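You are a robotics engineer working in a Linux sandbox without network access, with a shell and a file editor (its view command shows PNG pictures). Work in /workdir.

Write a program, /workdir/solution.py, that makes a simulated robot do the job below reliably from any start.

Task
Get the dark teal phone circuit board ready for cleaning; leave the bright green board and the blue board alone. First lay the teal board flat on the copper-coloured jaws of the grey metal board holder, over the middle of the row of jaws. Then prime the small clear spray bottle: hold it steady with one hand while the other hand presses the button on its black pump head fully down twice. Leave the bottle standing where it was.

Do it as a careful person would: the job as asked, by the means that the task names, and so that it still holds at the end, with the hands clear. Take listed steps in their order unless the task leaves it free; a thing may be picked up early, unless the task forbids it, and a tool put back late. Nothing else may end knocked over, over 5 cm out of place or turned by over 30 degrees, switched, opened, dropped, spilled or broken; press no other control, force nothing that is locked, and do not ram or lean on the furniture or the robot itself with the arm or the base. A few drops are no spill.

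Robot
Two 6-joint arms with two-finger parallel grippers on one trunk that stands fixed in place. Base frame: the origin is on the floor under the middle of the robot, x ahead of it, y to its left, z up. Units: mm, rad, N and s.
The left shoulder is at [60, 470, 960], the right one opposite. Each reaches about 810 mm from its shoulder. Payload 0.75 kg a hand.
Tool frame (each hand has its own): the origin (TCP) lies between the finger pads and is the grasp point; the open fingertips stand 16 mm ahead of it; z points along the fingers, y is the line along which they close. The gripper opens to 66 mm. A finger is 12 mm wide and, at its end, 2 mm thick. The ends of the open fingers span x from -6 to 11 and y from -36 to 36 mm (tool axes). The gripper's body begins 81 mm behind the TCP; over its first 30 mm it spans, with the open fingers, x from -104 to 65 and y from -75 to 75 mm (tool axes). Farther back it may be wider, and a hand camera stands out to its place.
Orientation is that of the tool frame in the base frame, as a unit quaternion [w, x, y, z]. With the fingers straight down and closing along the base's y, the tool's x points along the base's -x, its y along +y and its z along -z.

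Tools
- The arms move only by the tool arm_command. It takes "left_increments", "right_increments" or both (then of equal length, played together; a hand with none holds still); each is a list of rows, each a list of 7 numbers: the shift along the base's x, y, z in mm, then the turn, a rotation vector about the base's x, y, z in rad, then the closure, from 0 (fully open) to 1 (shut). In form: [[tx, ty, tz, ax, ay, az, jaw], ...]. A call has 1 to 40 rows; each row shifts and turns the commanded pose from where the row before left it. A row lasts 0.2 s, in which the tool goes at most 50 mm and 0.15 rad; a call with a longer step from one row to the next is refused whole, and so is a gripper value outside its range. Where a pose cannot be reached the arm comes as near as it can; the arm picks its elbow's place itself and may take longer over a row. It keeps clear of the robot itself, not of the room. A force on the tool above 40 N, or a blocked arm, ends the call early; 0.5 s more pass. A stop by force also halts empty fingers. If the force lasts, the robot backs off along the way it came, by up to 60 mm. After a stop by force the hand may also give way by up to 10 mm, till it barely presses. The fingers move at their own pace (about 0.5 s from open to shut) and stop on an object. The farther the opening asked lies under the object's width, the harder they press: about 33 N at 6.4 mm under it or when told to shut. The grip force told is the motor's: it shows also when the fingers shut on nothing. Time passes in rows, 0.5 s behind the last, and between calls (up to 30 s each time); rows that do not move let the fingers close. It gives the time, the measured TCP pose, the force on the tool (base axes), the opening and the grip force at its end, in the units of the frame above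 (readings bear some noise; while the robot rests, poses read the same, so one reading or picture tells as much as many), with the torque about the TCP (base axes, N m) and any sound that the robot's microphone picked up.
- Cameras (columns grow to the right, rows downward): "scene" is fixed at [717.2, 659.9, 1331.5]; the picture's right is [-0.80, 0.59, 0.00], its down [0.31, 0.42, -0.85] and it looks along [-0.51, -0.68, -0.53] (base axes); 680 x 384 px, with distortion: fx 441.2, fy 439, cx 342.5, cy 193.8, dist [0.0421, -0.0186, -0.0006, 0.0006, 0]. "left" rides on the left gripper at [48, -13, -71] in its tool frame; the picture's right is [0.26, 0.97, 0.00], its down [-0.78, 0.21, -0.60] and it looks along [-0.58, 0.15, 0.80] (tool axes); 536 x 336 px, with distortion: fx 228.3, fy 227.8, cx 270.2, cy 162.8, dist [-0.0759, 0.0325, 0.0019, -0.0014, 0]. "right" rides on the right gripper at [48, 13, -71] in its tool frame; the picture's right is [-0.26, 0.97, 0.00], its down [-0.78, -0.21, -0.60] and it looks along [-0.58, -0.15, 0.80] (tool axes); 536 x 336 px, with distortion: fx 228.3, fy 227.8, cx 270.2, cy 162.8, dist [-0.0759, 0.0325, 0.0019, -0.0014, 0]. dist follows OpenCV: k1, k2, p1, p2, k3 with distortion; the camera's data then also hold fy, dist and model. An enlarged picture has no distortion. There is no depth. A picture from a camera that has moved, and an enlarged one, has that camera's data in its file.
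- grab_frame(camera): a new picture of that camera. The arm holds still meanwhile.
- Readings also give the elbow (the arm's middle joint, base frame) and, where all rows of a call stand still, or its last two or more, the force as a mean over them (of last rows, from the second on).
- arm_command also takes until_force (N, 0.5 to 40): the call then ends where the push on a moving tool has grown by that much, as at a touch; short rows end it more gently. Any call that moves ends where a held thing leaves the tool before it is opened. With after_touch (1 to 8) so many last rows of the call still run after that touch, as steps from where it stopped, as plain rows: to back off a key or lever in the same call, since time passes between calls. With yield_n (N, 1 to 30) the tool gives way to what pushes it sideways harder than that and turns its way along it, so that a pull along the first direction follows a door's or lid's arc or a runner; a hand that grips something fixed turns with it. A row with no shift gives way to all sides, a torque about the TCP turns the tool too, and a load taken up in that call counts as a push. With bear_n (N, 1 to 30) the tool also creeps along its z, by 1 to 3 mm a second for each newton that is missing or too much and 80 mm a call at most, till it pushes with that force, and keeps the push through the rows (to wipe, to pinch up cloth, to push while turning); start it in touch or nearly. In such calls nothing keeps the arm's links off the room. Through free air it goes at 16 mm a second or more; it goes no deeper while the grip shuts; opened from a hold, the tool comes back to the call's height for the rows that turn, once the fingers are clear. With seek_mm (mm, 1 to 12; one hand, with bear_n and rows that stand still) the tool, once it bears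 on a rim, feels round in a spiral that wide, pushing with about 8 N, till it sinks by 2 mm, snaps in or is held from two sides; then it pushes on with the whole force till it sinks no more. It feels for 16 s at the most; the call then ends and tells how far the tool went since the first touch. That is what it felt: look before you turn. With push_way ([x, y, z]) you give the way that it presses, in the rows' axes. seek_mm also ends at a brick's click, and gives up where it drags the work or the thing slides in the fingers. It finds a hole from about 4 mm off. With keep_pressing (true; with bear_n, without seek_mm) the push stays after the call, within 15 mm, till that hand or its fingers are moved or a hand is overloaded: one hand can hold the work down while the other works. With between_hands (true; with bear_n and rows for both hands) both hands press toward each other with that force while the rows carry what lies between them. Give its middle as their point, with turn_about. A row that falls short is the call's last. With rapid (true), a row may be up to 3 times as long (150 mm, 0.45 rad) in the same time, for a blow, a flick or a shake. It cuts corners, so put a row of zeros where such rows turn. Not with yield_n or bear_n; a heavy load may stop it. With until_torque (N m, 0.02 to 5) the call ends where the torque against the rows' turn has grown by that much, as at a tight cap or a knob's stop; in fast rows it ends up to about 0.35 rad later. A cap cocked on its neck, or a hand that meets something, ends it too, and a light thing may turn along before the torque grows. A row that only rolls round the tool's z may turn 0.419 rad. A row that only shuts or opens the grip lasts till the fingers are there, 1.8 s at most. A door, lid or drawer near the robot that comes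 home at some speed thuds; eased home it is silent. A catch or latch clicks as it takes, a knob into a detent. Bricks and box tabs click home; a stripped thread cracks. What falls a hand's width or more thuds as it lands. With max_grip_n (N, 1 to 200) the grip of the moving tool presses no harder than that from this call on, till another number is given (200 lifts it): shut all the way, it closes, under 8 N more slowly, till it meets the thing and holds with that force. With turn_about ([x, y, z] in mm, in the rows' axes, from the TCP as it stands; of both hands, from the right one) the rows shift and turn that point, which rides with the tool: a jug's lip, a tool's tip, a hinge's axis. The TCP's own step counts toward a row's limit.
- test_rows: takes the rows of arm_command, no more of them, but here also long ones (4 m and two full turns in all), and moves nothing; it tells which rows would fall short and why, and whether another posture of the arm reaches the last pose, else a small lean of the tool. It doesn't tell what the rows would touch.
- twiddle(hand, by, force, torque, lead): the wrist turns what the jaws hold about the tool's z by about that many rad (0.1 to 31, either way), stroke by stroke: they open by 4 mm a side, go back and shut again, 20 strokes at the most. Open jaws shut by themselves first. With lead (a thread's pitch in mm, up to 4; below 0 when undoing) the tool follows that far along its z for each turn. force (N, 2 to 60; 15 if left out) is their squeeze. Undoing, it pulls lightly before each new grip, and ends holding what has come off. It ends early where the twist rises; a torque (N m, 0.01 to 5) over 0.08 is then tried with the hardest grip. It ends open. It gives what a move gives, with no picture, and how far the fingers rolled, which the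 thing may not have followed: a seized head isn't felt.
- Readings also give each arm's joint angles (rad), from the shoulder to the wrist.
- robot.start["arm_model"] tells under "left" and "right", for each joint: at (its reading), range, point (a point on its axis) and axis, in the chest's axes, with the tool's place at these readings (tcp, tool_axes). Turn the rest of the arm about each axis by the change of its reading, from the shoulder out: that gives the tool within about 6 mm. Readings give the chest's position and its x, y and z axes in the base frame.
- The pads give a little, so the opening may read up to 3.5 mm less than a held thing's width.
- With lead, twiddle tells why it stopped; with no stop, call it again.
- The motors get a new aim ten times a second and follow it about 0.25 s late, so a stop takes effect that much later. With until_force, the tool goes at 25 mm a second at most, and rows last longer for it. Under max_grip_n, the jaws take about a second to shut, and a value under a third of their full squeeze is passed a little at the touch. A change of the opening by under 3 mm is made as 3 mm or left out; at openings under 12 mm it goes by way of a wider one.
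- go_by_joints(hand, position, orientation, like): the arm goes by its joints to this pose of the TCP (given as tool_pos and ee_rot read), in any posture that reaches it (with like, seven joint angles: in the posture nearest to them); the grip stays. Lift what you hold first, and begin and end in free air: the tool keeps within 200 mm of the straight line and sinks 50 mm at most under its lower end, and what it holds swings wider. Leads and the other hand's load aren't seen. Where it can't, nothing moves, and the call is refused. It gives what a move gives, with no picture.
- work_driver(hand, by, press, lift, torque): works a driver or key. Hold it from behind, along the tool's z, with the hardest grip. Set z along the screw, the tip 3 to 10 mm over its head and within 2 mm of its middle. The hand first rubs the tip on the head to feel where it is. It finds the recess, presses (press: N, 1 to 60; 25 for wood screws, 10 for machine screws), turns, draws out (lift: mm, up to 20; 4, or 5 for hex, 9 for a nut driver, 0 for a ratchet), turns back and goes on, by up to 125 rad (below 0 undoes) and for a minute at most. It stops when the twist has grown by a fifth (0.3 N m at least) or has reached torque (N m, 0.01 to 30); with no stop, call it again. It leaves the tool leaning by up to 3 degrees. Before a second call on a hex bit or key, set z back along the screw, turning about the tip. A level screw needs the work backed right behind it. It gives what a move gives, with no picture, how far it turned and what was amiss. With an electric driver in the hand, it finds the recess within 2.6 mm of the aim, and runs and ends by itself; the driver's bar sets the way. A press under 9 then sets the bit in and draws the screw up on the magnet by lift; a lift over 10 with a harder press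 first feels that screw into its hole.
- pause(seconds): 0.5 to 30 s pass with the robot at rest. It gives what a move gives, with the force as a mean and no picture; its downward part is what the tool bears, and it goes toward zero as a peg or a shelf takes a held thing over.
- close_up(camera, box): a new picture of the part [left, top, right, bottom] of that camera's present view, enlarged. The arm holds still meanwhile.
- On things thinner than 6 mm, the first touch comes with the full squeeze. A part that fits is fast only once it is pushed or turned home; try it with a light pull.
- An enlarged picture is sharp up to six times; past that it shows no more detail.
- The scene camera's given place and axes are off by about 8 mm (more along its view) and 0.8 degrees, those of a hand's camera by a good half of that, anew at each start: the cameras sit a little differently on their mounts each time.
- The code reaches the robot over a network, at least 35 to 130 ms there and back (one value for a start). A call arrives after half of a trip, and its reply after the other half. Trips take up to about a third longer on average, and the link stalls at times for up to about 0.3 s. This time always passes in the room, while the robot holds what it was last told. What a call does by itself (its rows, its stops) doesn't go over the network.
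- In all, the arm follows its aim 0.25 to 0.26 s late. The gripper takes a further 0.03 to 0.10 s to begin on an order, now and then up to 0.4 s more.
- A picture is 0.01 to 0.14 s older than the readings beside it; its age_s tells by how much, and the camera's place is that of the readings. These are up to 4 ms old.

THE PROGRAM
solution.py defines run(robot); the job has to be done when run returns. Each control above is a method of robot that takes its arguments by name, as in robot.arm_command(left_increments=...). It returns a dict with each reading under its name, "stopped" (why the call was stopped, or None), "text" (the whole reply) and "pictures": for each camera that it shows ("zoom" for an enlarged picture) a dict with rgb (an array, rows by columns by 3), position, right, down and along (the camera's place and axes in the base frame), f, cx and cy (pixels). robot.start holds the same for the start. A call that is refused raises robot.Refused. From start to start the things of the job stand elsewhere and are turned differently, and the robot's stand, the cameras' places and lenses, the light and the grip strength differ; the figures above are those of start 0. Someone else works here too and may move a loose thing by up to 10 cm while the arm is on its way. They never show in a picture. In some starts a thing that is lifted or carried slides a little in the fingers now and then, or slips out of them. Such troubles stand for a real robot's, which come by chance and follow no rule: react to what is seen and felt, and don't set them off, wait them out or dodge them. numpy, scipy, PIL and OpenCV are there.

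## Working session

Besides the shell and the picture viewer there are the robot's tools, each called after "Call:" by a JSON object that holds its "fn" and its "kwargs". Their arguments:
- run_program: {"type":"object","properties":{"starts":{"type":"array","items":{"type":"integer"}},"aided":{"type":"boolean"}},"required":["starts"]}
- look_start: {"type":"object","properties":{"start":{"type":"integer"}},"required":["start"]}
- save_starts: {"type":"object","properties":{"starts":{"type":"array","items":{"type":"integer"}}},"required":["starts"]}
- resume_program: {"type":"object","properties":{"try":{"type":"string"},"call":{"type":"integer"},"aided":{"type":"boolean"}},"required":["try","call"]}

Start 0 reads:
t: 0.0
left_tool_pos: [302.0, 185.5, 1080.5]
left_ee_rot: [-0.003, 0.001, 1.0, 0.004]
left_contact_force: [-0.3, 0.3, -0.4]
left_ft_torque: [0.01, 0.01, 0.0]
left_grip_width: 65.9
left_grip_force: 0.0
left_joint angles: [0.866, 0.058, 0.0, 1.433, 0.0, 1.663, 0.864]
left_elbow: [110.1, 412.1, 1255.8]
right_tool_pos: [277.6, -85.0, 1052.3]
right_ee_rot: [-0.003, 0.0, 1.0, -0.006]
right_contact_force: [0.0, -0.1, -0.1]
right_ft_torque: [-0.03, -0.02, 0.0]
right_grip_width: 65.9
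right_grip_force: 0.1
right_joint angles: [1.056, 0.298, 0.0, 1.196, 0.002, 1.658, 1.056]
right_elbow: [132.0, -344.1, 1228.8]
chest position: [-0.0, 0.0, 959.8]
chest axes: [[1.0, 0.0, 0.0], [0.0, 1.0, 0.0], [0.0, 0.0, 1.0]]
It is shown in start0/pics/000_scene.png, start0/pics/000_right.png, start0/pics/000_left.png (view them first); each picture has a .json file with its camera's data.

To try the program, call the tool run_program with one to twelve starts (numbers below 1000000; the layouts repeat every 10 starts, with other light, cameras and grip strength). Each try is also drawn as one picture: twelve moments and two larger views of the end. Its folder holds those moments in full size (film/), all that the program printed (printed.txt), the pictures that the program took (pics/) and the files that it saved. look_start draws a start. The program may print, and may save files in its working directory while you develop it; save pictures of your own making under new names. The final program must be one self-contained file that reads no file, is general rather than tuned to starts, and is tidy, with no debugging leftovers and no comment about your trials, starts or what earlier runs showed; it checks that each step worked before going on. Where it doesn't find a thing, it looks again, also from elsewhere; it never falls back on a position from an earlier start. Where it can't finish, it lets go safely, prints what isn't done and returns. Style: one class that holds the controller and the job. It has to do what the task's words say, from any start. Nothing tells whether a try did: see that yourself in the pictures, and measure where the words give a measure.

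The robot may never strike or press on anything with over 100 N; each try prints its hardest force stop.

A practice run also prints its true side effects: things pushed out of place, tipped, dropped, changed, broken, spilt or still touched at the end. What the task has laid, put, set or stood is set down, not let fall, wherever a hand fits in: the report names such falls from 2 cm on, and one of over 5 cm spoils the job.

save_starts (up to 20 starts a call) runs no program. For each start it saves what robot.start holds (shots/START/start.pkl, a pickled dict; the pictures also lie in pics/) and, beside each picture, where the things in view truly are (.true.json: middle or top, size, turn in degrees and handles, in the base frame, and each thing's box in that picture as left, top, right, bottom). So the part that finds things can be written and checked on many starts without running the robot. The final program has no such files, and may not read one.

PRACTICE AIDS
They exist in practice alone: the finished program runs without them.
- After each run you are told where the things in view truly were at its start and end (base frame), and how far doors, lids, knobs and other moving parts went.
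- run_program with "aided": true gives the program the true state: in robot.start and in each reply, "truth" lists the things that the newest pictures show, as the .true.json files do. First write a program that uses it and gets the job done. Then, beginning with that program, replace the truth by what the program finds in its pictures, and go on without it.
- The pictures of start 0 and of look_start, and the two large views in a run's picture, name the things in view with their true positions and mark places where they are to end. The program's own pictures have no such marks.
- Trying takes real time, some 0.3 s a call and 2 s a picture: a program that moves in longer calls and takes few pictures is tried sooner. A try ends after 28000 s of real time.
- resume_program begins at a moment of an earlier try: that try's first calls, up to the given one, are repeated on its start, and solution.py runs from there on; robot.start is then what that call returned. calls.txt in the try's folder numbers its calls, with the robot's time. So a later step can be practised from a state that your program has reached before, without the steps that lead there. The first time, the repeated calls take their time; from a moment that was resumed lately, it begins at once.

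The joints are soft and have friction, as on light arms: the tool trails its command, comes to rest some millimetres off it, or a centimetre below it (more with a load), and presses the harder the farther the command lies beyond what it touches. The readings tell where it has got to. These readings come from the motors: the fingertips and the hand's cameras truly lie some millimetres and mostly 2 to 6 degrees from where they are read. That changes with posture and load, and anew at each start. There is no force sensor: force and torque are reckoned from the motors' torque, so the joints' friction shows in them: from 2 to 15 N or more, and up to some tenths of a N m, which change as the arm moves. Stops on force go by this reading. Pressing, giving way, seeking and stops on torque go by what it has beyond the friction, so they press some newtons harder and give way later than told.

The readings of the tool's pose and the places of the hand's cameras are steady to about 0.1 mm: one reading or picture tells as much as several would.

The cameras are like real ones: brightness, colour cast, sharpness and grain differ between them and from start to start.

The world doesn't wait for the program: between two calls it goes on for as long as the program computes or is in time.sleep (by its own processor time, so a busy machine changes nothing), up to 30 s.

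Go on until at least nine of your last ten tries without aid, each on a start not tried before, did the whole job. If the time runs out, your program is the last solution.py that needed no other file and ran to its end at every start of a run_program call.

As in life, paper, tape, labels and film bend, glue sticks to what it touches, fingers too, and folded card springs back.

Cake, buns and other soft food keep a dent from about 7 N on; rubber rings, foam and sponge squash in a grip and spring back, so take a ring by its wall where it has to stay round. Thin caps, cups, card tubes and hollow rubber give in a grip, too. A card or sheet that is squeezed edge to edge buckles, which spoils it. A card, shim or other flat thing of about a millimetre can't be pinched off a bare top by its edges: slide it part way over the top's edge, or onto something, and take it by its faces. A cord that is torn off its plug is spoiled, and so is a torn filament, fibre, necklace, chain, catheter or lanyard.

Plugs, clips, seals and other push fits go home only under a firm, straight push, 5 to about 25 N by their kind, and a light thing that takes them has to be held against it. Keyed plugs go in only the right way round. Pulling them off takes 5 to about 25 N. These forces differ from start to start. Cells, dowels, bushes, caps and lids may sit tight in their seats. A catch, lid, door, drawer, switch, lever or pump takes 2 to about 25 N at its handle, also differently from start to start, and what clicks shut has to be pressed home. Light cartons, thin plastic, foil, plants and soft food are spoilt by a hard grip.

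```bash
cd /workdir; ls -laR . | head -50; for f in start0/pics/*.json; do echo $f; cat $f; echo; done
```

```text
.:
total 16
drwxr-xr-x  4 agent agent 4096 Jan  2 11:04 .
drwxr-xr-x 22 root  root  4096 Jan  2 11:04 ..
drwxr-xr-x  2 agent agent 4096 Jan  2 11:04 pics
drwxr-xr-x  3 agent agent 4096 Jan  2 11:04 start0

./pics:
total 8
drwxr-xr-x 2 agent agent 4096 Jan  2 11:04 .
drwxr-xr-x 4 agent agent 4096 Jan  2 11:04 ..

./start0:
total 12
drwxr-xr-x 3 agent agent 4096 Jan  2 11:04 .
drwxr-xr-x 4 agent agent 4096 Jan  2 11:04 ..
drwxr-xr-x 2 agent agent 4096 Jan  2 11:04 pics

./start0/pics:
total 940
drwxr-xr-x 2 agent agent   4096 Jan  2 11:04 .
drwxr-xr-x 3 agent agent   4096 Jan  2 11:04 ..
-rw-r--r-- 1 agent agent    274 Jan  1  1970 000_left.json
-rw-r--r-- 1 agent agent 264178 Jan  1  1970 000_left.png
-rw-r--r-- 1 agent agent    276 Jan  1  1970 000_right.json
-rw-r--r-- 1 agent agent 253228 Jan  1  1970 000_right.png
-rw-r--r-- 1 agent agent    273 Jan  1  1970 000_scene.json
-rw-r--r-- 1 agent agent 420420 Jan  1  1970 000_scene.png
start0/pics/000_left.json
{"position": [253.6, 173.1, 1153.3], "right": [-0.256, 0.9666, 0.0099], "down": [0.7798, 0.2004, 0.5931], "along": [0.5713, 0.1595, -0.8051], "f": 228.3, "cx": 270.2, "cy": 162.8, "fy": 227.8, "dist": [-0.0759, 0.0325, 0.0019, -0.0014, 0], "model": "radial", "age_s": 0.019}
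start0/pics/000_right.json
{"position": [229.9, -72.6, 1122.4], "right": [0.2542, 0.9672, -0.0115], "down": [0.7799, -0.1979, 0.5938], "along": [0.572, -0.1598, -0.8046], "f": 228.3, "cx": 270.2, "cy": 162.8, "fy": 227.8, "dist": [-0.0759, 0.0325, 0.0019, -0.0014, 0], "model": "radial", "age_s": 0.042}
start0/pics/000_scene.json
{"position": [717.2, 659.9, 1331.5], "right": [-0.8039, 0.5947, 0.0], "down": [0.3125, 0.4224, -0.8509], "along": [-0.506, -0.684, -0.5254], "f": 441.2, "cx": 342.5, "cy": 193.8, "fy": 439.0, "dist": [0.0421, -0.0186, -0.0006, 0.0006, 0], "model": "radial", "age_s": 0.031}
```

View /workdir/start0/pics/000_scene.png

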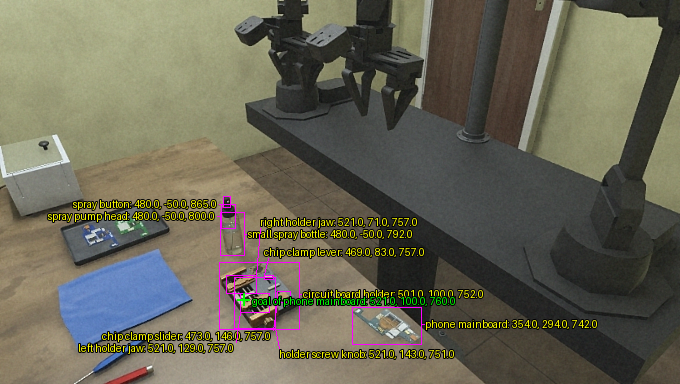

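View /workdir/start0/pics/000_left.png

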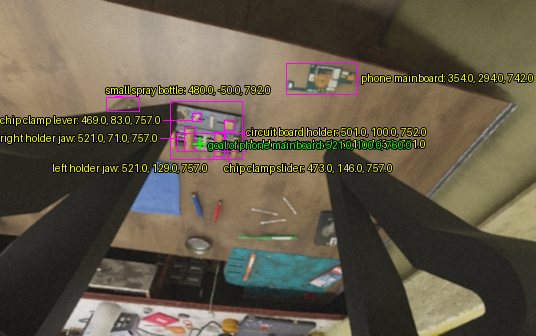

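View /workdir/start0/pics/000_right.png

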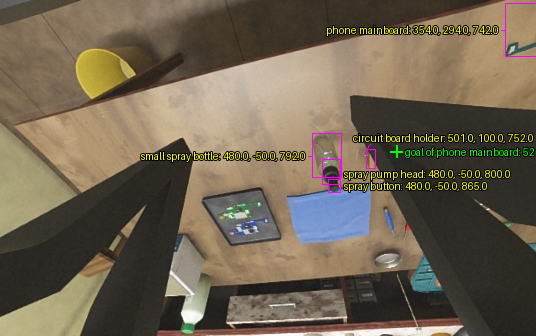

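Call:
{"fn": "save_starts", "kwargs": {"starts": [0,1,2,3,4,5,6,7,8,9,10,11,12,13,14,15,16,17,18,19]}}

```text
shots/0: start.pkl, pics/000_scene.true.json, pics/000_right.true.json, pics/000_left.true.json
shots/1: start.pkl, pics/000_scene.true.json, pics/000_right.true.json, pics/000_left.true.json
shots/2: start.pkl, pics/000_scene.true.json, pics/000_right.true.json, pics/000_left.true.json
shots/3: start.pkl, pics/000_scene.true.json, pics/000_right.true.json, pics/000_left.true.json
shots/4: start.pkl, pics/000_scene.true.json, pics/000_right.true.json, pics/000_left.true.json
shots/5: start.pkl, pics/000_scene.true.json, pics/000_right.true.json, pics/000_left.true.json
shots/6: start.pkl, pics/000_scene.true.json, pics/000_right.true.json, pics/000_left.true.json
shots/7: start.pkl, pics/000_scene.true.json, pics/000_right.true.json, pics/000_left.true.json
shots/8: start.pkl, pics/000_scene.true.json, pics/000_right.true.json, pics/000_left.true.json
shots/9: start.pkl, pics/000_scene.true.json, pics/000_right.true.json, pics/000_left.true.json
shots/10: start.pkl, pics/000_scene.true.json, pics/000_right.true.json, pics/000_left.true.json
shots/11: start.pkl, pics/000_scene.true.json, pics/000_right.true.json, pics/000_left.true.json
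shots/12: start.pkl, pics/000_scene.true.json, pics/000_right.true.json, pics/000_left.true.json
shots/13: start.pkl, pics/000_scene.true.json, pics/000_right.true.json, pics/000_left.true.json
shots/14: start.pkl, pics/000_scene.true.json, pics/000_right.true.json, pics/000_left.true.json
shots/15: start.pkl, pics/000_scene.true.json, pics/000_right.true.json, pics/000_left.true.json
shots/16: start.pkl, pics/000_scene.true.json, pics/000_right.true.json, pics/000_left.true.json
shots/17: start.pkl, pics/000_scene.true.json, pics/000_right.true.json, pics/000_left.true.json
shots/18: start.pkl, pics/000_scene.true.json, pics/000_right.true.json, pics/000_left.true.json
shots/19: start.pkl, pics/000_scene.true.json, pics/000_right.true.json, pics/000_left.true.json
```

```bash
cd /workdir; ls -R shots | head -40; nproc; free -g; python3 -c "import cv2, scipy, numpy, sys; print(cv2.__version__, scipy.__version__, numpy.__version__, sys.version)"; pip list 2>/dev/null
```

```text
shots:
0
1
10
11
12
13
14
15
16
17
18
19
2
3
4
5
6
7
8
9

shots/0:
pics
start.pkl

shots/0/pics:
000_left.json
000_left.png
000_left.true.json
000_right.json
000_right.png
000_right.true.json
000_scene.json
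000_scene.png
000_scene.true.json

shots/1:
pics
start.pkl
2
               total        used        free      shared  buff/cache   available
Mem:               3           0           3           0           0           3
Swap:              0           0           0
4.12.0 1.16.1 2.3.5 3.13.15 (main, Aug  5 2026, 12:25:43) [GCC 15.3.0]
```

```bash
cd /workdir; cat shots/0/pics/000_scene.true.json; echo; python3 -c "
import pickle
d=pickle.load(open('shots/0/start.pkl','rb'))
for k,v in d.items():
    if k=='pictures':
        for c,p in v.items(): print(c,{a:(b.shape if hasattr(b,'shape') and a=='rgb' else b) for a,b in p.items()})
    else: print(k,v)
"
```

```text
{"time_s": 0.0, "things": [{"name": "phone mainboard", "centre": [354.0, 294.0, 742.0], "size": [118.0, 50.0, 3.0], "yaw": 97.0, "tilt": 0, "foot_top_z": [740.0, 743.0], "box": [352, 307, 421, 344]}, {"name": "board holder jaws", "top": [521.0, 100.0, 760.0], "size": [48.0, 60.0], "yaw": -90.0}, {"name": "small spray bottle", "centre": [480.0, -50.0, 792.0], "size": [38.0, 38.0, 104.0], "yaw": -90.0, "tilt": 0, "foot_top_z": [740.0, 844.0], "box": [220, 212, 244, 255]}, {"name": "spray button", "centre": [480.0, -50.0, 865.0], "handles": [[480.0, -50.0, 872.0]], "moves": "slides", "axis": [0.0, 0.0, -1.0], "now": -0.0, "shut_open": [0.0, 4.0], "box": [223, 196, 230, 207]}, {"name": "spray pump head", "centre": [480.0, -50.0, 800.0], "size": [25.0, 25.0, 106.0], "yaw": -90.0, "tilt": 0, "foot_top_z": [747.0, 853.0], "box": [221, 204, 235, 228]}, {"name": "chip clamp slider", "centre": [473.0, 146.0, 757.0], "handles": [[473.0, 145.0, 758.0]], "moves": "slides", "axis": [0.0, -1.0, 0.0], "now": 0.0, "shut_open": [0.0, 20.0], "box": [277, 291, 290, 302]}, {"name": "chip clamp lever", "centre": [469.0, 83.0, 757.0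], "handles": [[473.0, 80.0, 758.0]], "moves": "turns", "axis": [0.0, 0.0, 1.0], "pivot": [465.0, 86.0, 756.0], "now": 0.0, "shut_open": [0.0, 80.0], "box": [264, 275, 273, 279]}, {"name": "left holder jaw", "centre": [521.0, 129.0, 757.0], "moves": "slides", "axis": [0.0, 1.0, 0.0], "now": 0.0, "shut_open": [-4.0, 16.0], "box": [240, 293, 269, 312]}, {"name": "circuit board holder", "centre": [501.0, 100.0, 752.0], "size": [136.0, 93.0, 24.0], "yaw": -90.0, "tilt": 0, "foot_top_z": [740.0, 763.0], "box": [219, 262, 299, 329]}, {"name": "holder screw knob", "centre": [521.0, 143.0, 751.0], "handles": [[521.0, 180.0, 751.0]], "moves": "turns", "axis": [0.0, 1.0, 0.0], "pivot": [521.0, 180.0, 751.0], "now": 0.0, "shut_open": [-480.0, 1920.0], "box": [234, 277, 275, 328]}, {"name": "right holder jaw", "centre": [521.0, 71.0, 757.0], "moves": "slides", "axis": [0.0, -1.0, 0.0], "now": -0.0, "shut_open": [-4.0, 16.0], "box": [226, 275, 256, 293]}]}
stopped None
text t: 0.0
left_tool_pos: [302.0, 185.5, 1080.5]
left_ee_rot: [-0.003, 0.001, 1.0, 0.004]
left_contact_force: [-0.3, 0.3, -0.4]
left_ft_torque: [0.01, 0.01, 0.0]
left_grip_width: 65.9
left_grip_force: 0.0
left_joint angles: [0.866, 0.058, 0.0, 1.433, 0.0, 1.663, 0.864]
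left_elbow: [110.1, 412.1, 1255.8]
right_tool_pos: [277.6, -85.0, 1052.3]
right_ee_rot: [-0.003, 0.0, 1.0, -0.006]
right_contact_force: [0.0, -0.1, -0.1]
right_ft_torque: [-0.03, -0.02, 0.0]
right_grip_width: 65.9
right_grip_force: 0.1
right_joint angles: [1.056, 0.298, 0.0, 1.196, 0.002, 1.658, 1.056]
right_elbow: [132.0, -344.1, 1228.8]
chest position: [-0.0, 0.0, 959.8]
chest axes: [[1.0, 0.0, 0.0], [0.0, 1.0, 0.0], [0.0, 0.0, 1.0]]
t 0.0
left_tool_pos [302.0, 185.5, 1080.5]
left_ee_rot [-0.003, 0.001, 1.0, 0.004]
left_contact_force [-0.3, 0.3, -0.4]
left_ft_torque [0.01, 0.01, 0.0]
left_grip_width 65.9
left_grip_force 0.0
left_joint angles [0.866, 0.058, 0.0, 1.433, 0.0, 1.663, 0.864]
left_elbow [110.1, 412.1, 1255.8]
right_tool_pos [277.6, -85.0, 1052.3]
right_ee_rot [-0.003, 0.0, 1.0, -0.006]
right_contact_force [0.0, -0.1, -0.1]
right_ft_torque [-0.03, -0.02, 0.0]
right_grip_width 65.9
right_grip_force 0.1
right_joint angles [1.056, 0.298, 0.0, 1.196, 0.002, 1.658, 1.056]
right_elbow [132.0, -344.1, 1228.8]
chest position [-0.0, 0.0, 959.8]
chest axes [[1.0, 0.0, 0.0], [0.0, 1.0, 0.0], [0.0, 0.0, 1.0]]
scene {'position': array([ 717.2,  659.9, 1331.5]), 'right': array([-0.8039,  0.5947,  0.    ]), 'down': array([ 0.3125,  0.4224, -0.8509]), 'along': array([-0.506 , -0.684 , -0.5254]), 'f': 441.2, 'cx': 342.5, 'cy': 193.8, 'fy': 439.0, 'dist': array([ 0.0421, -0.0186, -0.0006,  0.0006,  0.    ]), 'model': 'radial', 'age_s': 0.031, 'rgb': (384, 680, 3)}
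right {'position': array([ 229.9,  -72.6, 1122.4]), 'right': array([ 0.2542,  0.9672, -0.0115]), 'down': array([ 0.7799, -0.1979,  0.5938]), 'along': array([ 0.572 , -0.1598, -0.8046]), 'f': 228.3, 'cx': 270.2, 'cy': 162.8, 'fy': 227.8, 'dist': array([-0.0759,  0.0325,  0.0019, -0.0014,  0.    ]), 'model': 'radial', 'age_s': 0.042, 'rgb': (336, 536, 3)}
left {'position': array([ 253.6,  173.1, 1153.3]), 'right': array([-0.256 ,  0.9666,  0.0099]), 'down': array([0.7798, 0.2004, 0.5931]), 'along': array([ 0.5713,  0.1595, -0.8051]), 'f': 228.3, 'cx': 270.2, 'cy': 162.8, 'fy': 227.8, 'dist': array([-0.0759,  0.0325,  0.0019, -0.0014,  0.    ]), 'model': 'radial', 'age_s': 0.019, 'rgb': (336, 536, 3)}
arm_model {'left': {'at': [0.86603, 0.05707, 0.0, 1.43309, -0.00017, 1.66295, 0.86324], 'range': [[-3.05433, 3.05433], [-1.81514, 1.22173], [0.0, 0.0], [0.03491, 3.10669], [-3.05433, 3.05433], [-1.8326, 2.19911], [-3.05433, 3.05433]], 'point': [[60.0, 470.0, -48.1], [60.0, 470.0, 0.0], [60.0, 470.0, 0.0], [109.6, 411.7, 296.1], [238.8, 259.8, 312.2], [303.3, 183.9, 320.3], [302.6, 184.8, 215.5]], 'axis': [[0.0, 0.0, -1.0], [0.7617, 0.6479, 0.0], [0.0, 0.0, 0.0], [0.7617, 0.6479, 0.0], [-0.6458, 0.7593, -0.0806], [0.7617, 0.6479, 0.0002], [0.0074, -0.0089, 0.9999]], 'slides': [False, False, False, False, False, False, False], 'tcp': [302.0, 185.7, 120.5], 'tool_axes': [[-1.0, 0.0018, 0.0066], [0.0019, 1.0, 0.0089], [-0.0066, 0.0089, -0.9999]]}, 'right': {'at': [1.05627, 0.29897, 0.0, 1.19555, 0.00122, 1.65876, 1.0554], 'range': [[-3.05433, 3.05433], [-1.81514, 1.22173], [0.0, 0.0], [0.03491, 3.10669], [-3.05433, 3.05433], [-1.8326, 2.19911], [-3.05433, 3.05433]], 'point': [[60.0, -470.0, -48.0], [60.0, -470.0, 0.0], [60.0, -470.0, 0.0], [131.5, -343.5, 269.1], [229.7, -169.9, 284.4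], [278.7, -83.1, 292.0], [278.0, -84.2, 187.2]], 'axis': [[0.0, 0.0, 1.0], [-0.8705, 0.4922, 0.0], [0.0, 0.0, 0.0], [-0.8705, 0.4922, 0.0], [0.4907, 0.868, 0.0761], [-0.8705, 0.4921, 0.0011], [-0.0068, -0.0098, -0.9999]], 'slides': [False, False, False, False, False, False, False], 'tcp': [277.4, -85.1, 92.2], 'tool_axes': [[-1.0, -0.0001, 0.006], [-0.0001, 1.0, -0.0098], [-0.006, -0.0098, -0.9999]]}}
```

```bash
cd /workdir; python3 -c "
from PIL import Image
W=Image.new('RGB',(680*2,384*3))
for k in range(2):
    W=Image.new('RGB',(680*2,384*3))
    for i in range(6):
        s=k*6+i
        W.paste(Image.open(f'shots/{s}/pics/000_scene.png'),((i%2)*680,(i//2)*384))
    W.save(f'pics/m{k}.png')
"
```

```text
(no output)
```

View /workdir/pics/m0.png

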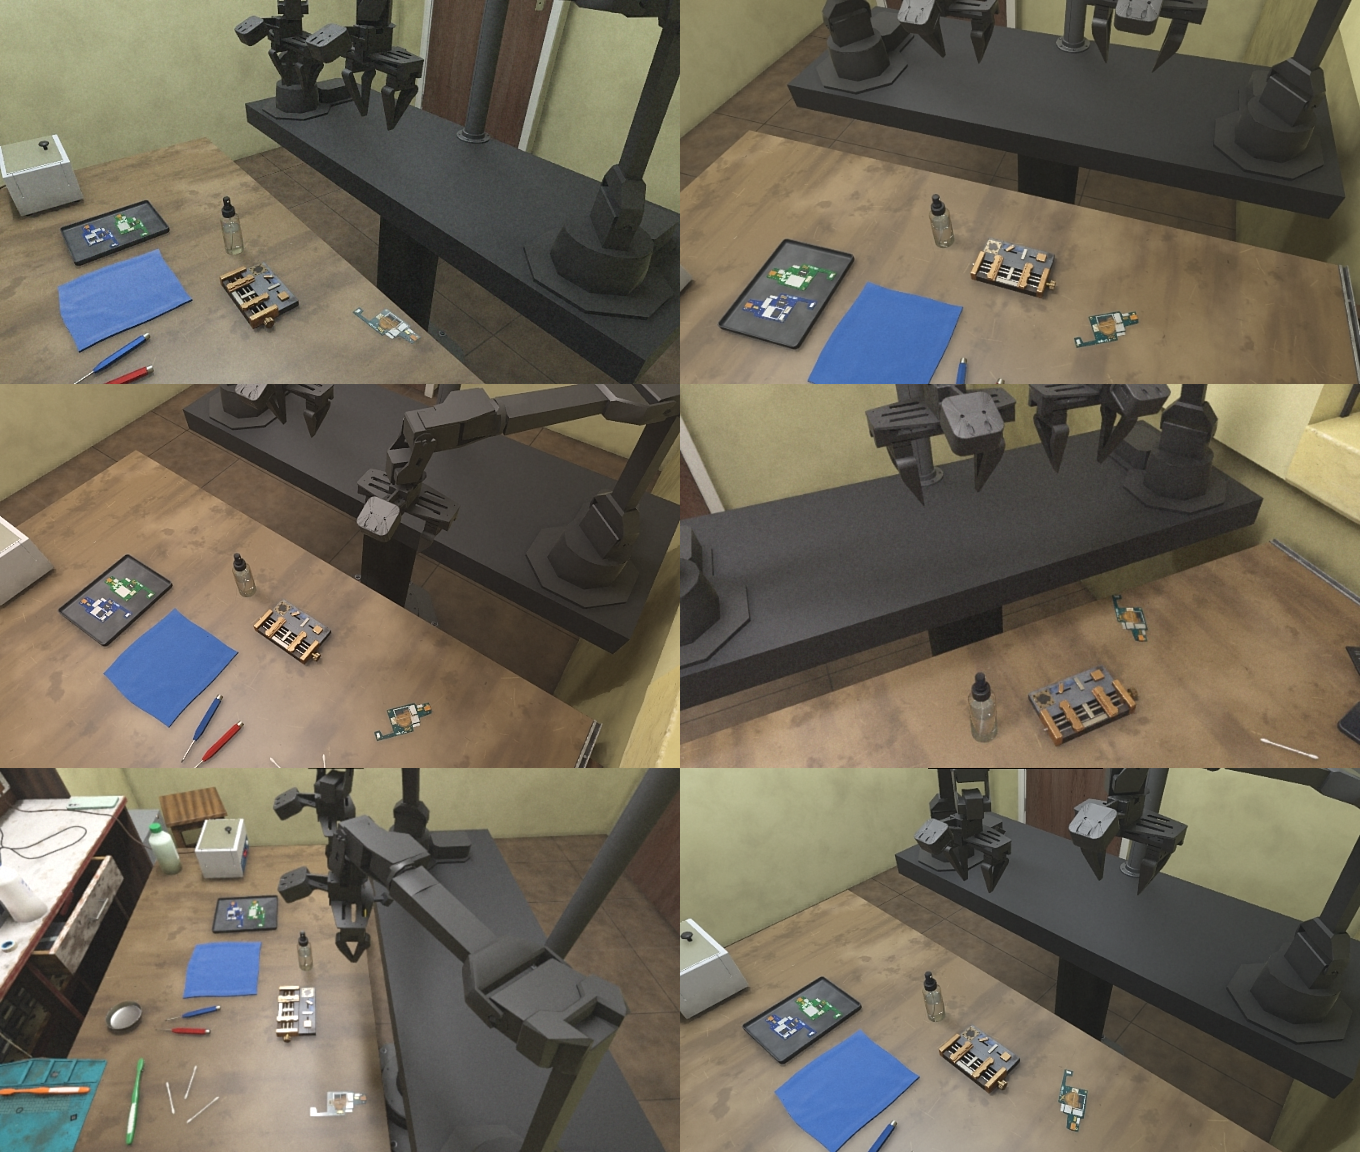

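View /workdir/pics/m1.png

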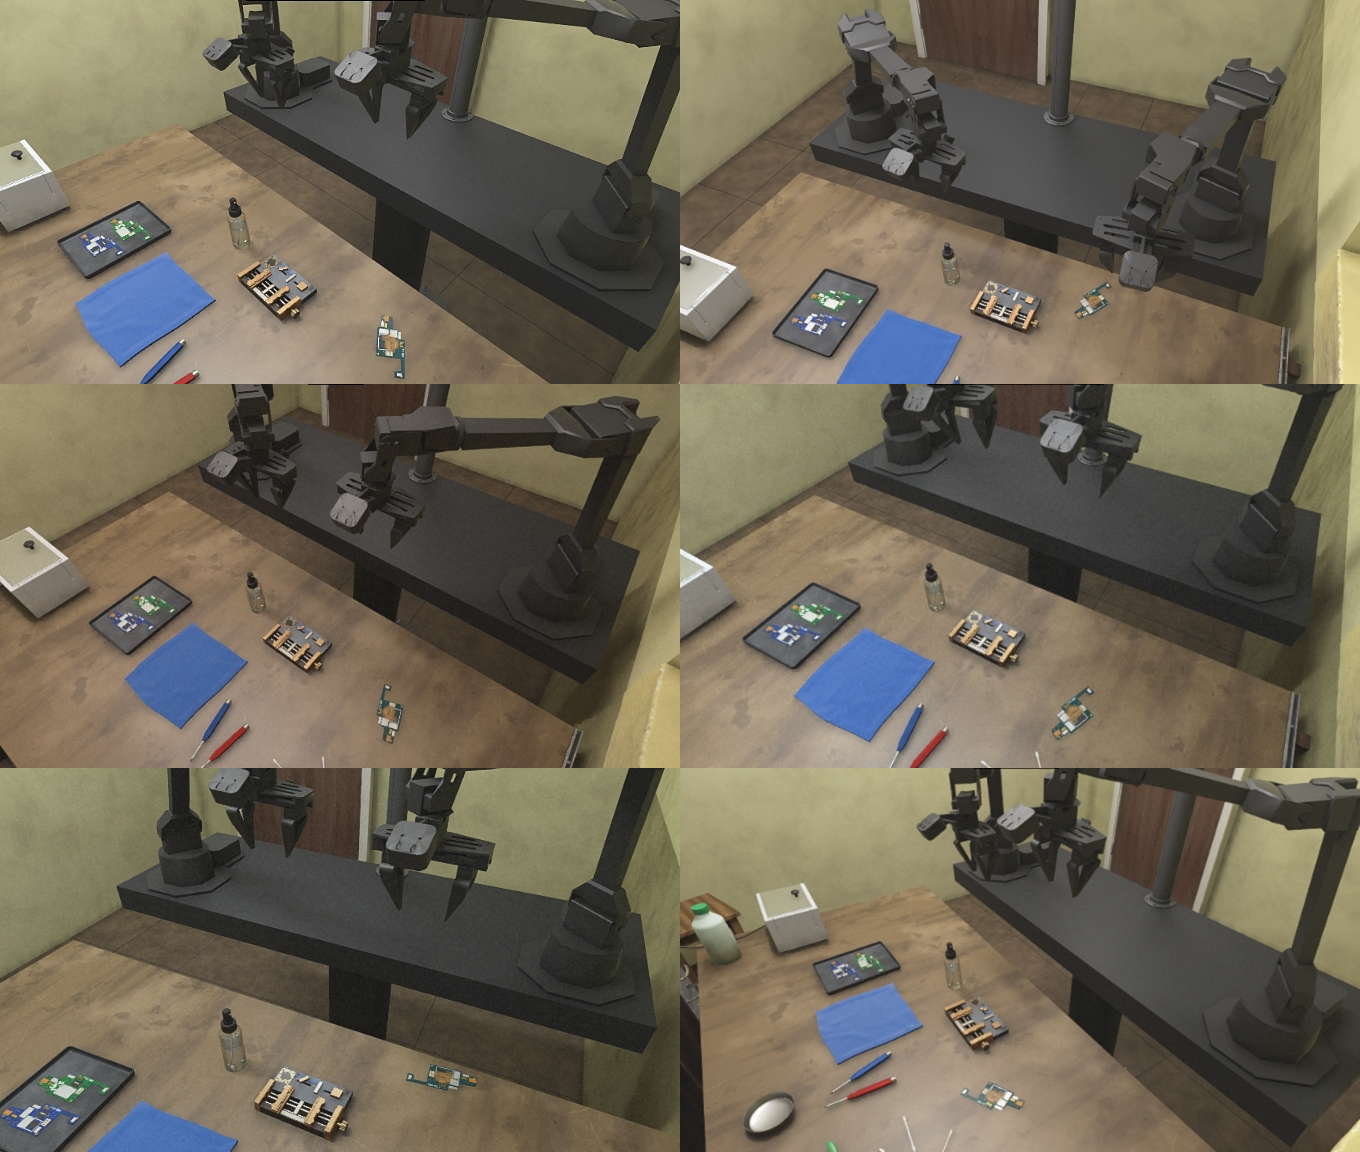

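```bash
cd /workdir; python3 -c "
import json,pickle
for s in range(20):
    T={}
    for c in ['scene','left','right']:
        for t in json.load(open(f'shots/{s}/pics/000_{c}.true.json'))['things']: T[t['name']]=t
    d=pickle.load(open(f'shots/{s}/start.pkl','rb'))
    print(s, d['left_tool_pos'],d['right_tool_pos'],d['pictures']['scene']['position'],d['pictures']['scene']['along'], d['chest position'])
    for n in ['phone mainboard','board holder jaws','circuit board holder','small spray bottle','spray button']:
        t=T.get(n)
        if t: print('    ',n,t.get('centre',t.get('top')),t.get('size'),t.get('yaw'),t.get('foot_top_z'),t.get('handles'),t.get('shut_open'))
        else: print('    ',n,None)
    if s<10: print('    ',[k for k in T if k not in ['phone mainboard','board holder jaws','circuit board holder','small spray bottle','spray button','spray pump head','chip clamp slider','chip clamp lever','left holder jaw','right holder jaw','holder screw knob']])
"
```

```text
0 [302.0, 185.5, 1080.5] [277.6, -85.0, 1052.3] [ 717.2  659.9 1331.5] [-0.506  -0.684  -0.5254] [-0.0, 0.0, 959.8]
     phone mainboard [354.0, 294.0, 742.0] [118.0, 50.0, 3.0] 97.0 [740.0, 743.0] None None
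     board holder jaws [521.0, 100.0, 760.0] [48.0, 60.0] -90.0 None None None
     circuit board holder [501.0, 100.0, 752.0] [136.0, 93.0, 24.0] -90.0 [740.0, 763.0] None None
     small spray bottle [480.0, -50.0, 792.0] [38.0, 38.0, 104.0] -90.0 [740.0, 844.0] None None
     spray button [480.0, -50.0, 865.0] None None None [[480.0, -50.0, 872.0]] [0.0, 4.0]
     []
1 [303.1, 184.4, 1121.6] [271.3, -103.9, 1059.9] [ 914.6  218.9 1483.3] [-0.6501 -0.2031 -0.7322] [0.2, 0.0, 960.1]
     phone mainboard [517.0, 237.0, 742.0] [118.0, 50.0, 3.0] 118.0 [740.0, 743.0] None None
     board holder jaws [471.0, 50.0, 760.0] [48.0, 60.0] -90.0 None None None
     circuit board holder [451.0, 50.0, 752.0] [136.0, 93.0, 24.0] -90.0 [740.0, 763.0] None None
     small spray bottle [430.0, -100.0, 792.0] [38.0, 38.0, 104.0] -90.0 [740.0, 844.0] None None
     spray button [430.0, -100.0, 865.0] None None None [[430.0, -100.0, 872.0]] [0.0, 4.0]
     []
2 [366.0, 203.1, 1027.3] [276.0, -89.5, 1069.4] [ 807.3  400.5 1589.9] [-0.4674 -0.3388 -0.8165] [-0.2, -0.1, 959.9]
     phone mainboard [523.0, 337.0, 742.0] [118.0, 50.0, 3.0] 141.0 [740.0, 743.0] None None
     board holder jaws [521.0, 50.0, 760.0] [48.0, 60.0] -90.0 None None None
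     circuit board holder [501.0, 50.0, 752.0] [136.0, 93.0, 24.0] -90.0 [740.0, 763.0] None None
     small spray bottle [480.0, -100.0, 792.0] [38.0, 38.0, 104.0] -90.0 [740.0, 844.0] None None
     spray button [480.0, -100.0, 865.0] None None None [[480.0, -100.0, 872.0]] [0.0, 4.0]
     ['cotton swab']
3 [269.6, 108.2, 1084.6] [278.1, -83.2, 1096.0] [ 774.7 -218.4 1389.7] [-0.6748  0.3299 -0.6601] [0.0, -0.1, 959.9]
     phone mainboard [275.0, 228.0, 742.0] [118.0, 50.0, 3.0] -24.0 [740.0, 743.0] None None
     board holder jaws [421.0, 50.0, 760.0] [48.0, 60.0] -90.0 None None None
     circuit board holder [401.0, 50.0, 752.0] [136.0, 93.0, 24.0] -90.0 [740.0, 763.0] None None
     small spray bottle [380.0, -100.0, 792.0] [38.0, 38.0, 104.0] -90.0 [740.0, 844.0] None None
     spray button [380.0, -100.0, 865.0] None None None [[380.0, -100.0, 872.0]] [0.0, 4.0]
     []
4 [266.3, 115.5, 1066.3] [280.7, -73.3, 1094.6] [ 305.9  569.8 1541.9] [-0.0231 -0.6378 -0.7699] [0.1, -0.2, 960.0]
     phone mainboard [307.0, 281.0, 742.0] [118.0, 50.0, 3.0] 178.0 [740.0, 743.0] None None
     board holder jaws [421.0, 50.0, 760.0] [48.0, 60.0] -90.0 None None None
     circuit board holder [401.0, 50.0, 752.0] [136.0, 93.0, 24.0] -90.0 [740.0, 763.0] None None
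     small spray bottle [380.0, -100.0, 792.0] [38.0, 38.0, 104.0] -90.0 [740.0, 844.0] None None
     spray button [380.0, -100.0, 865.0] None None None [[380.0, -100.0, 872.0]] [0.0, 4.0]
     []
5 [303.8, 182.9, 1119.2] [341.6, -92.8, 1026.7] [ 815.5  425.2 1453.4] [-0.5729 -0.4655 -0.6746] [-0.1, -0.1, 960.0]
     phone mainboard [456.0, 244.0, 742.0] [118.0, 50.0, 3.0] 25.0 [740.0, 743.0] None None
     board holder jaws [521.0, 50.0, 760.0] [48.0, 60.0] -90.0 None None None
     circuit board holder [501.0, 50.0, 752.0] [136.0, 93.0, 24.0] -90.0 [740.0, 763.0] None None
     small spray bottle [480.0, -100.0, 792.0] [38.0, 38.0, 104.0] -90.0 [740.0, 844.0] None None
     spray button [480.0, -100.0, 865.0] None None None [[480.0, -100.0, 872.0]] [0.0, 4.0]
     []
6 [315.6, 161.8, 1083.8] [322.3, -146.5, 1027.8] [ 800.5  526.4 1429.1] [-0.5526 -0.5426 -0.6326] [-0.0, -0.0, 960.0]
     phone mainboard [441.0, 294.0, 742.0] [118.0, 50.0, 3.0] -143.0 [740.0, 743.0] None None
     board holder jaws [521.0, 50.0, 760.0] [48.0, 60.0] -90.0 None None None
     circuit board holder [501.0, 50.0, 752.0] [136.0, 93.0, 24.0] -90.0 [740.0, 763.0] None None
     small spray bottle [480.0, -100.0, 792.0] [38.0, 38.0, 104.0] -90.0 [740.0, 844.0] None None
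     spray button [480.0, -100.0, 865.0] None None None [[480.0, -100.0, 872.0]] [0.0, 4.0]
     []
7 [438.0, 357.7, 1054.2] [343.8, -83.4, 1026.6] [ 983.   391.6 1739.5] [-0.6504 -0.2715 -0.7094] [-0.1, -0.1, 960.0]
     phone mainboard [535.0, -266.0, 746.0] [118.0, 50.0, 3.0] -89.0 [744.0, 747.0] None None
     board holder jaws [421.0, 100.0, 760.0] [48.0, 60.0] -90.0 None None None
     circuit board holder [401.0, 100.0, 752.0] [136.0, 93.0, 24.0] -90.0 [740.0, 763.0] None None
     small spray bottle [380.0, -50.0, 792.0] [38.0, 38.0, 104.0] -90.0 [740.0, 844.0] None None
     spray button [380.0, -50.0, 865.0] None None None [[380.0, -50.0, 872.0]] [0.0, 4.0]
     ['cotton swab', 'microfibre cloth', 'higher capacity phone battery']
8 [318.3, 155.8, 1049.6] [336.9, -108.7, 1026.2] [ 777.9  418.5 1533.3] [-0.5314 -0.3987 -0.7474] [-0.1, 0.1, 960.1]
     phone mainboard [585.0, -316.0, 746.0] [118.0, 50.0, 3.0] -89.0 [744.0, 747.0] None None
     board holder jaws [471.0, 50.0, 760.0] [48.0, 60.0] -90.0 None None None
     circuit board holder [451.0, 50.0, 752.0] [136.0, 93.0, 24.0] -90.0 [740.0, 763.0] None None
     small spray bottle [430.0, -100.0, 792.0] [38.0, 38.0, 104.0] -90.0 [740.0, 844.0] None None
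     spray button [430.0, -100.0, 865.0] None None None [[430.0, -100.0, 872.0]] [0.0, 4.0]
     ['microfibre cloth', 'board tray']
9 [313.0, 166.4, 1090.2] [275.4, -94.2, 1069.8] [ 890.4  378.1 1478.7] [-0.6085 -0.3516 -0.7114] [-0.0, -0.3, 960.1]
     phone mainboard [512.0, 283.0, 742.0] [118.0, 50.0, 3.0] -22.0 [740.0, 743.0] None None
     board holder jaws [471.0, 50.0, 760.0] [48.0, 60.0] -90.0 None None None
     circuit board holder [451.0, 50.0, 752.0] [136.0, 93.0, 24.0] -90.0 [740.0, 763.0] None None
     small spray bottle [430.0, -100.0, 792.0] [38.0, 38.0, 104.0] -90.0 [740.0, 844.0] None None
     spray button [430.0, -100.0, 865.0] None None None [[430.0, -100.0, 872.0]] [0.0, 4.0]
     []
10 [354.1, 223.2, 1068.9] [284.5, -60.1, 1082.9] [ 920.3  336.6 1388.5] [-0.737  -0.3185 -0.5961] [-0.1, -0.1, 960.0]
     phone mainboard [354.0, 294.0, 742.0] [118.0, 50.0, 3.0] 97.0 [740.0, 743.0] None None
     board holder jaws [521.0, 100.0, 760.0] [48.0, 60.0] -90.0 None None None
     circuit board holder [501.0, 100.0, 752.0] [136.0, 93.0, 24.0] -90.0 [740.0, 763.0] None None
     small spray bottle [480.0, -50.0, 792.0] [38.0, 38.0, 104.0] -90.0 [740.0, 844.0] None None
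     spray button [480.0, -50.0, 865.0] None None None [[480.0, -50.0, 872.0]] [0.0, 4.0]
11 [316.7, 159.6, 1101.3] [335.1, -114.8, 1027.4] [ 715.9  623.  1387.8] [-0.4468 -0.6648 -0.5986] [0.1, -0.1, 960.0]
     phone mainboard [585.0, -316.0, 746.0] [118.0, 50.0, 3.0] -89.0 [744.0, 747.0] None None
     board holder jaws [471.0, 50.0, 760.0] [48.0, 60.0] -90.0 None None None
     circuit board holder [451.0, 50.0, 752.0] [136.0, 93.0, 24.0] -90.0 [740.0, 763.0] None None
     small spray bottle [430.0, -100.0, 792.0] [38.0, 38.0, 104.0] -90.0 [740.0, 844.0] None None
     spray button [430.0, -100.0, 865.0] None None None [[430.0, -100.0, 872.0]] [0.0, 4.0]
12 [321.6, 148.4, 1027.0] [268.3, -110.3, 1073.6] [ 841.5  316.6 1596.9] [-0.5078 -0.2577 -0.822 ] [-0.0, -0.0, 959.9]
     phone mainboard [523.0, 337.0, 742.0] [118.0, 50.0, 3.0] 141.0 [740.0, 743.0] None None
     board holder jaws [521.0, 50.0, 760.0] [48.0, 60.0] -90.0 None None None
     circuit board holder [501.0, 50.0, 752.0] [136.0, 93.0, 24.0] -90.0 [740.0, 763.0] None None
     small spray bottle [480.0, -100.0, 792.0] [38.0, 38.0, 104.0] -90.0 [740.0, 844.0] None None
     spray button [480.0, -100.0, 865.0] None None None [[480.0, -100.0, 872.0]] [0.0, 4.0]
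13 [326.8, 138.2, 1027.0] [336.9, -109.6, 1048.8] [ 723.2  268.1 1502.4] [-0.6155 -0.3053 -0.7266] [0.1, -0.0, 959.9]
     phone mainboard [535.0, -316.0, 746.0] [118.0, 50.0, 3.0] -89.0 [744.0, 747.0] None None
     board holder jaws [421.0, 50.0, 760.0] [48.0, 60.0] -90.0 None None None
     circuit board holder [401.0, 50.0, 752.0] [136.0, 93.0, 24.0] -90.0 [740.0, 763.0] None None
     small spray bottle [380.0, -100.0, 792.0] [38.0, 38.0, 104.0] -90.0 [740.0, 844.0] None None
     spray button [380.0, -100.0, 865.0] None None None [[380.0, -100.0, 872.0]] [0.0, 4.0]
14 [354.6, 221.8, 1051.6] [337.0, -108.9, 1027.2] [ 899.7  -40.5 1322.3] [-0.8168  0.147  -0.5578] [0.1, -0.2, 959.9]
     phone mainboard [535.0, -316.0, 746.0] [118.0, 50.0, 3.0] -89.0 [744.0, 747.0] None None
     board holder jaws [421.0, 50.0, 760.0] [48.0, 60.0] -90.0 None None None
     circuit board holder [401.0, 50.0, 752.0] [136.0, 93.0, 24.0] -90.0 [740.0, 763.0] None None
     small spray bottle [380.0, -100.0, 792.0] [38.0, 38.0, 104.0] -90.0 [740.0, 844.0] None None
     spray button [380.0, -100.0, 865.0] None None None [[380.0, -100.0, 872.0]] [0.0, 4.0]
15 [370.0, 195.8, 1027.8] [333.3, -119.4, 1027.1] [ 945.1  371.7 1345. ] [-0.7289 -0.4029 -0.5535] [-0.0, -0.1, 959.9]
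     phone mainboard [456.0, 244.0, 742.0] [118.0, 50.0, 3.0] 25.0 [740.0, 743.0] None None
     board holder jaws [521.0, 50.0, 760.0] [48.0, 60.0] -90.0 None None None
     circuit board holder [501.0, 50.0, 752.0] [136.0, 93.0, 24.0] -90.0 [740.0, 763.0] None None
     small spray bottle [480.0, -100.0, 792.0] [38.0, 38.0, 104.0] -90.0 [740.0, 844.0] None None
     spray button [480.0, -100.0, 865.0] None None None [[480.0, -100.0, 872.0]] [0.0, 4.0]
16 [320.9, 150.2, 1049.3] [337.3, -107.5, 1027.1] [ 818.1  339.  1533.2] [-0.5698 -0.3404 -0.748 ] [-0.0, -0.1, 960.1]
     phone mainboard [441.0, 294.0, 742.0] [118.0, 50.0, 3.0] -143.0 [740.0, 743.0] None None
     board holder jaws [521.0, 50.0, 760.0] [48.0, 60.0] -90.0 None None None
     circuit board holder [501.0, 50.0, 752.0] [136.0, 93.0, 24.0] -90.0 [740.0, 763.0] None None
     small spray bottle [480.0, -100.0, 792.0] [38.0, 38.0, 104.0] -90.0 [740.0, 844.0] None None
     spray button [480.0, -100.0, 865.0] None None None [[480.0, -100.0, 872.0]] [0.0, 4.0]
17 [279.0, 218.5, 1158.2] [348.5, -62.9, 1026.4] [ 432.8  742.8 1320.1] [-0.2601 -0.8123 -0.522 ] [0.0, 0.1, 959.9]
     phone mainboard [600.0, -264.0, 746.0] [118.0, 50.0, 3.0] -86.0 [744.0, 747.0] None None
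     board holder jaws [421.0, 100.0, 760.0] [48.0, 60.0] -90.0 None None None
     circuit board holder [401.0, 100.0, 752.0] [136.0, 93.0, 24.0] -90.0 [740.0, 763.0] None None
     small spray bottle [380.0, -50.0, 792.0] [38.0, 38.0, 104.0] -90.0 [740.0, 844.0] None None
     spray button [380.0, -50.0, 865.0] None None None [[380.0, -50.0, 872.0]] [0.0, 4.0]
18 [324.9, 142.1, 1027.2] [274.7, -93.6, 1076.1] [ 733.1  554.4 1474.2] [-0.4779 -0.5393 -0.6934] [0.1, -0.1, 959.9]
     phone mainboard [461.0, 311.0, 742.0] [118.0, 50.0, 3.0] 20.0 [740.0, 743.0] None None
     board holder jaws [471.0, 50.0, 760.0] [48.0, 60.0] -90.0 None None None
     circuit board holder [451.0, 50.0, 752.0] [136.0, 93.0, 24.0] -90.0 [740.0, 763.0] None None
     small spray bottle [430.0, -100.0, 792.0] [38.0, 38.0, 104.0] -90.0 [740.0, 844.0] None None
     spray button [430.0, -100.0, 865.0] None None None [[430.0, -100.0, 872.0]] [0.0, 4.0]
19 [260.7, 127.6, 1086.3] [269.2, -110.6, 1096.7] [ 621.1  621.7 1488.8] [-0.3274 -0.6369 -0.698 ] [-0.1, 0.1, 960.0]
     phone mainboard [512.0, 283.0, 742.0] [118.0, 50.0, 3.0] -22.0 [740.0, 743.0] None None
     board holder jaws [471.0, 50.0, 760.0] [48.0, 60.0] -90.0 None None None
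     circuit board holder [451.0, 50.0, 752.0] [136.0, 93.0, 24.0] -90.0 [740.0, 763.0] None None
     small spray bottle [430.0, -100.0, 792.0] [38.0, 38.0, 104.0] -90.0 [740.0, 844.0] None None
     spray button [430.0, -100.0, 865.0] None None None [[430.0, -100.0, 872.0]] [0.0, 4.0]
```

```bash
cd /workdir; cat > solution.py <<'EOF'
import numpy as np, pickle
def proj(p, P):
    d=np.array(P)-p['position']
    z=d@p['along']
    return p['cx']+p['f']*(d@p['right'])/z, p['cy']+p['f']*(d@p['down'])/z
def run(robot):
    s=robot.start
    print([m for m in dir(robot) if not m.startswith('_')])
    print(s.keys())
    print(s['truth'])
    p=s['pictures']['scene']
    for P,h in (([354,294,742],55),([501,100,752],55),([480,-50,805],45),([560,-266,746],65)):
        u,v=proj(p,P)
        r=robot.close_up(camera='scene',box=[int(u-h),int(v-h*0.8),int(u+h),int(min(383,v+h*0.8))])
        print(r['text'], r.keys())
        z=r['pictures']['zoom']
        print({k:(v.shape if k=='rgb' else v) for k,v in z.items()})
    r=robot.arm_command(left_increments=[[0,20,-30,0,0,0,0]]*5)
    print(r['text'], r.keys(), r['pictures'].keys())
    r=robot.grab_frame(camera='left')
    print(r['text'], r.keys(), r['pictures'].keys())
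    r=robot.close_up(camera='left',box=[150,0,400,200])
    z=r['pictures']['zoom']
    print({k:(v.shape if k=='rgb' else v) for k,v in z.items()})
    r=robot.test_rows(left_increments=[[0,0,-200,0,0,0,0],[500,0,0,0,0,0,0]])
    print(r)
    r=robot.pause(seconds=0.5)
    print(r)
EOF
```

```text
(no output)
```

Call:
{"fn": "run_program", "kwargs": {"starts": [0], "aided": true}}

```text
start 0: the program ran to its end; ended at 3 s after 9 calls; force stops 0; side effects: none; picture: runs/002_start0/film.png
truly, at the start (base frame, mm): phone mainboard middle [354.0, 294.0, 742.0], turned 97.0 degrees; board holder jaws top [521.0, 100.0, 760.0], turned -90.0 degrees; small spray bottle middle [480.0, -50.0, 792.0], turned -90.0 degrees; spray button middle [480.0, -50.0, 865.0], slid to -0.0 (shut 0.0, open 4.0); spray pump head middle [480.0, -50.0, 800.0], turned -90.0 degrees; chip clamp slider middle [473.0, 146.0, 757.0], slid to 0.0 (shut 0.0, open 20.0); chip clamp lever middle [469.0, 83.0, 757.0], turned to 0.0 degrees (shut 0.0, open 80.0); left holder jaw middle [521.0, 129.0, 757.0], slid to 0.0 (shut -4.0, open 16.0); circuit board holder middle [501.0, 100.0, 752.0], turned -90.0 degrees; holder screw knob middle [521.0, 143.0, 751.0], turned to 0.0 degrees (shut -480.0, open 1920.0); right holder jaw middle [521.0, 71.0, 757.0], slid to -0.0 (shut -4.0, open 16.0)
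truly, at the end (base frame, mm): phone mainboard middle [354.0, 294.0, 742.0], turned 97.0 degrees; board holder jaws top [521.0, 100.0, 760.0], turned -90.0 degrees; small spray bottle middle [480.0, -50.0, 792.0], turned -90.0 degrees; spray button middle [480.0, -50.0, 865.0], slid to -0.0 (shut 0.0, open 4.0); chip clamp slider middle [473.0, 146.0, 757.0], slid to 0.0 (shut 0.0, open 20.0); spray pump head middle [480.0, -50.0, 800.0], turned -90.0 degrees; chip clamp lever middle [469.0, 83.0, 757.0], turned to 0.0 degrees (shut 0.0, open 80.0); holder screw knob middle [521.0, 143.0, 751.0], turned to 0.0 degrees (shut -480.0, open 1920.0); left holder jaw middle [521.0, 129.0, 757.0], slid to 0.0 (shut -4.0, open 16.0); circuit board holder middle [501.0, 100.0, 752.0], turned -90.0 degrees; right holder jaw middle [521.0, 71.0, 757.0], slid to -0.0 (shut -4.0, open 16.0); cotton swab middle [688.0, 330.0, 742.0], turned -138.0 degrees
truly, parts that move: spray button slides from 0 (shut) to 4 (open) mm: -0 at the start, -0 to -0 on the way, -0 at the end; chip clamp slider slides from 0 (shut) to 20 (open) mm: 0 at the start, 0 to 0 on the way, 0 at the end; chip clamp lever turns from 0 (shut) to 80 (open) degrees: 0 at the start, 0 to 0 on the way, 0 at the end; left holder jaw slides from -4 (shut) to 16 (open) mm: 0 at the start, 0 to 0 on the way, 0 at the end; holder screw knob turns from -480 (shut) to 1920 (open) degrees: 0 at the start, 0 to 0 on the way, 0 at the end; right holder jaw slides from -4 (shut) to 16 (open) mm: -0 at the start, -0 to -0 on the way, -0 at the end
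[0.653, -0.07, 0.0, 2.11, -0.002, 1.127, 0.653], 'left_elbow': [90.0, 447.2, 1262.9], 'right_tool_pos': [277.4, -85.5, 1052.3], 'right_ee_rot': [-0.004, 0.0, 1.0, -0.006], 'right_contact_force': [-5.2, -10.6, -6.0], 'right_mean force': [-5.34, -9.79, -6.95], 'right_ft_torque': [0.4, -0.12, 0.02], 'right_grip_width': 65.9, 'right_grip_force': 0.1, 'right_joint angles': [1.056, 0.298, 0.0, 1.196, 0.002, 1.662, 1.056], 'right_elbow': [132.0, -344.1, 1228.8], 'chest position': [-0.0, 0.0, 959.8], 'chest axes': [[1.0, 0.0, 0.0], [0.0, 1.0, 0.0], [0.0, 0.0, 1.0]], 'truth': [{'name': 'phone mainboard', 'centre': [354.0, 294.0, 742.0], 'size': [118.0, 50.0, 3.0], 'yaw': 97.0, 'tilt': 0, 'foot_top_z': [740.0, 743.0]}, {'name': 'board holder jaws', 'top': [521.0, 100.0, 760.0], 'size': [48.0, 60.0], 'yaw': -90.0}, {'name': 'small spray bottle', 'centre': [480.0, -50.0, 792.0], 'size': [38.0, 38.0, 104.0], 'yaw': -90.0, 'tilt': 0, 'foot_top_z': [740.0, 844.0]}, {'name': 'spray button', 'centre': [480.0, -50.0, 865.0], 'handles': [[480.0, -50.0, 872.0]], 'moves': 'slides', 'axis': [0.0, 0.0, -1.0], 'now': -0.0, 'shut_open': [0.0, 4.0]}, {'name': 'chip clamp slider', 'centre': [473.0, 146.0, 757.0], 'handles': [[473.0, 145.0, 758.0]], 'moves': 'slides', 'axis': [0.0, -1.0, 0.0], 'now': 0.0, 'shut_open': [0.0, 20.0]}, {'name': 'spray pump head', 'centre': [480.0, -50.0, 800.0], 'size': [25.0, 25.0, 106.0], 'yaw': -90.0, 'tilt': 0, 'foot_top_z': [747.0, 853.0]}, {'name': 'chip clamp lever', 'centre': [469.0, 83.0, 757.0], 'handles': [[473.0, 80.0, 758.0]], 'moves': 'turns', 'axis': [0.0, 0.0, 1.0], 'pivot': [465.0, 86.0, 756.0], 'now': 0.0, 'shut_open': [0.0, 80.0]}, {'name': 'holder screw knob', 'centre': [521.0, 143.0, 751.0], 'handles': [[521.0, 180.0, 751.0]], 'moves': 'turns', 'axis':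 [0.0, 1.0, 0.0], 'pivot': [521.0, 180.0, 751.0], 'now': 0.0, 'shut_open': [-480.0, 1920.0]}, {'name': 'left holder jaw', 'centre': [521.0, 129.0, 757.0], 'moves': 'slides', 'axis': [0.0, 1.0, 0.0], 'now': 0.0, 'shut_open': [-4.0, 16.0]}, {'name': 'circuit board holder', 'centre': [501.0, 100.0, 752.0], 'size': [136.0, 93.0, 24.0], 'yaw': -90.0, 'tilt': 0, 'foot_top_z': [740.0, 763.0]}, {'name': 'right holder jaw', 'centre': [521.0, 71.0, 757.0], 'moves': 'slides', 'axis': [0.0, -1.0, 0.0], 'now': -0.0, 'shut_open': [-4.0, 16.0]}, {'name': 'cotton swab', 'centre': [688.0, 330.0, 742.0], 'size': [74.0, 4.0, 4.0], 'yaw': -138.0, 'tilt': 15, 'foot_top_z': [739.0, 745.0]}], 'pictures': {}}
```

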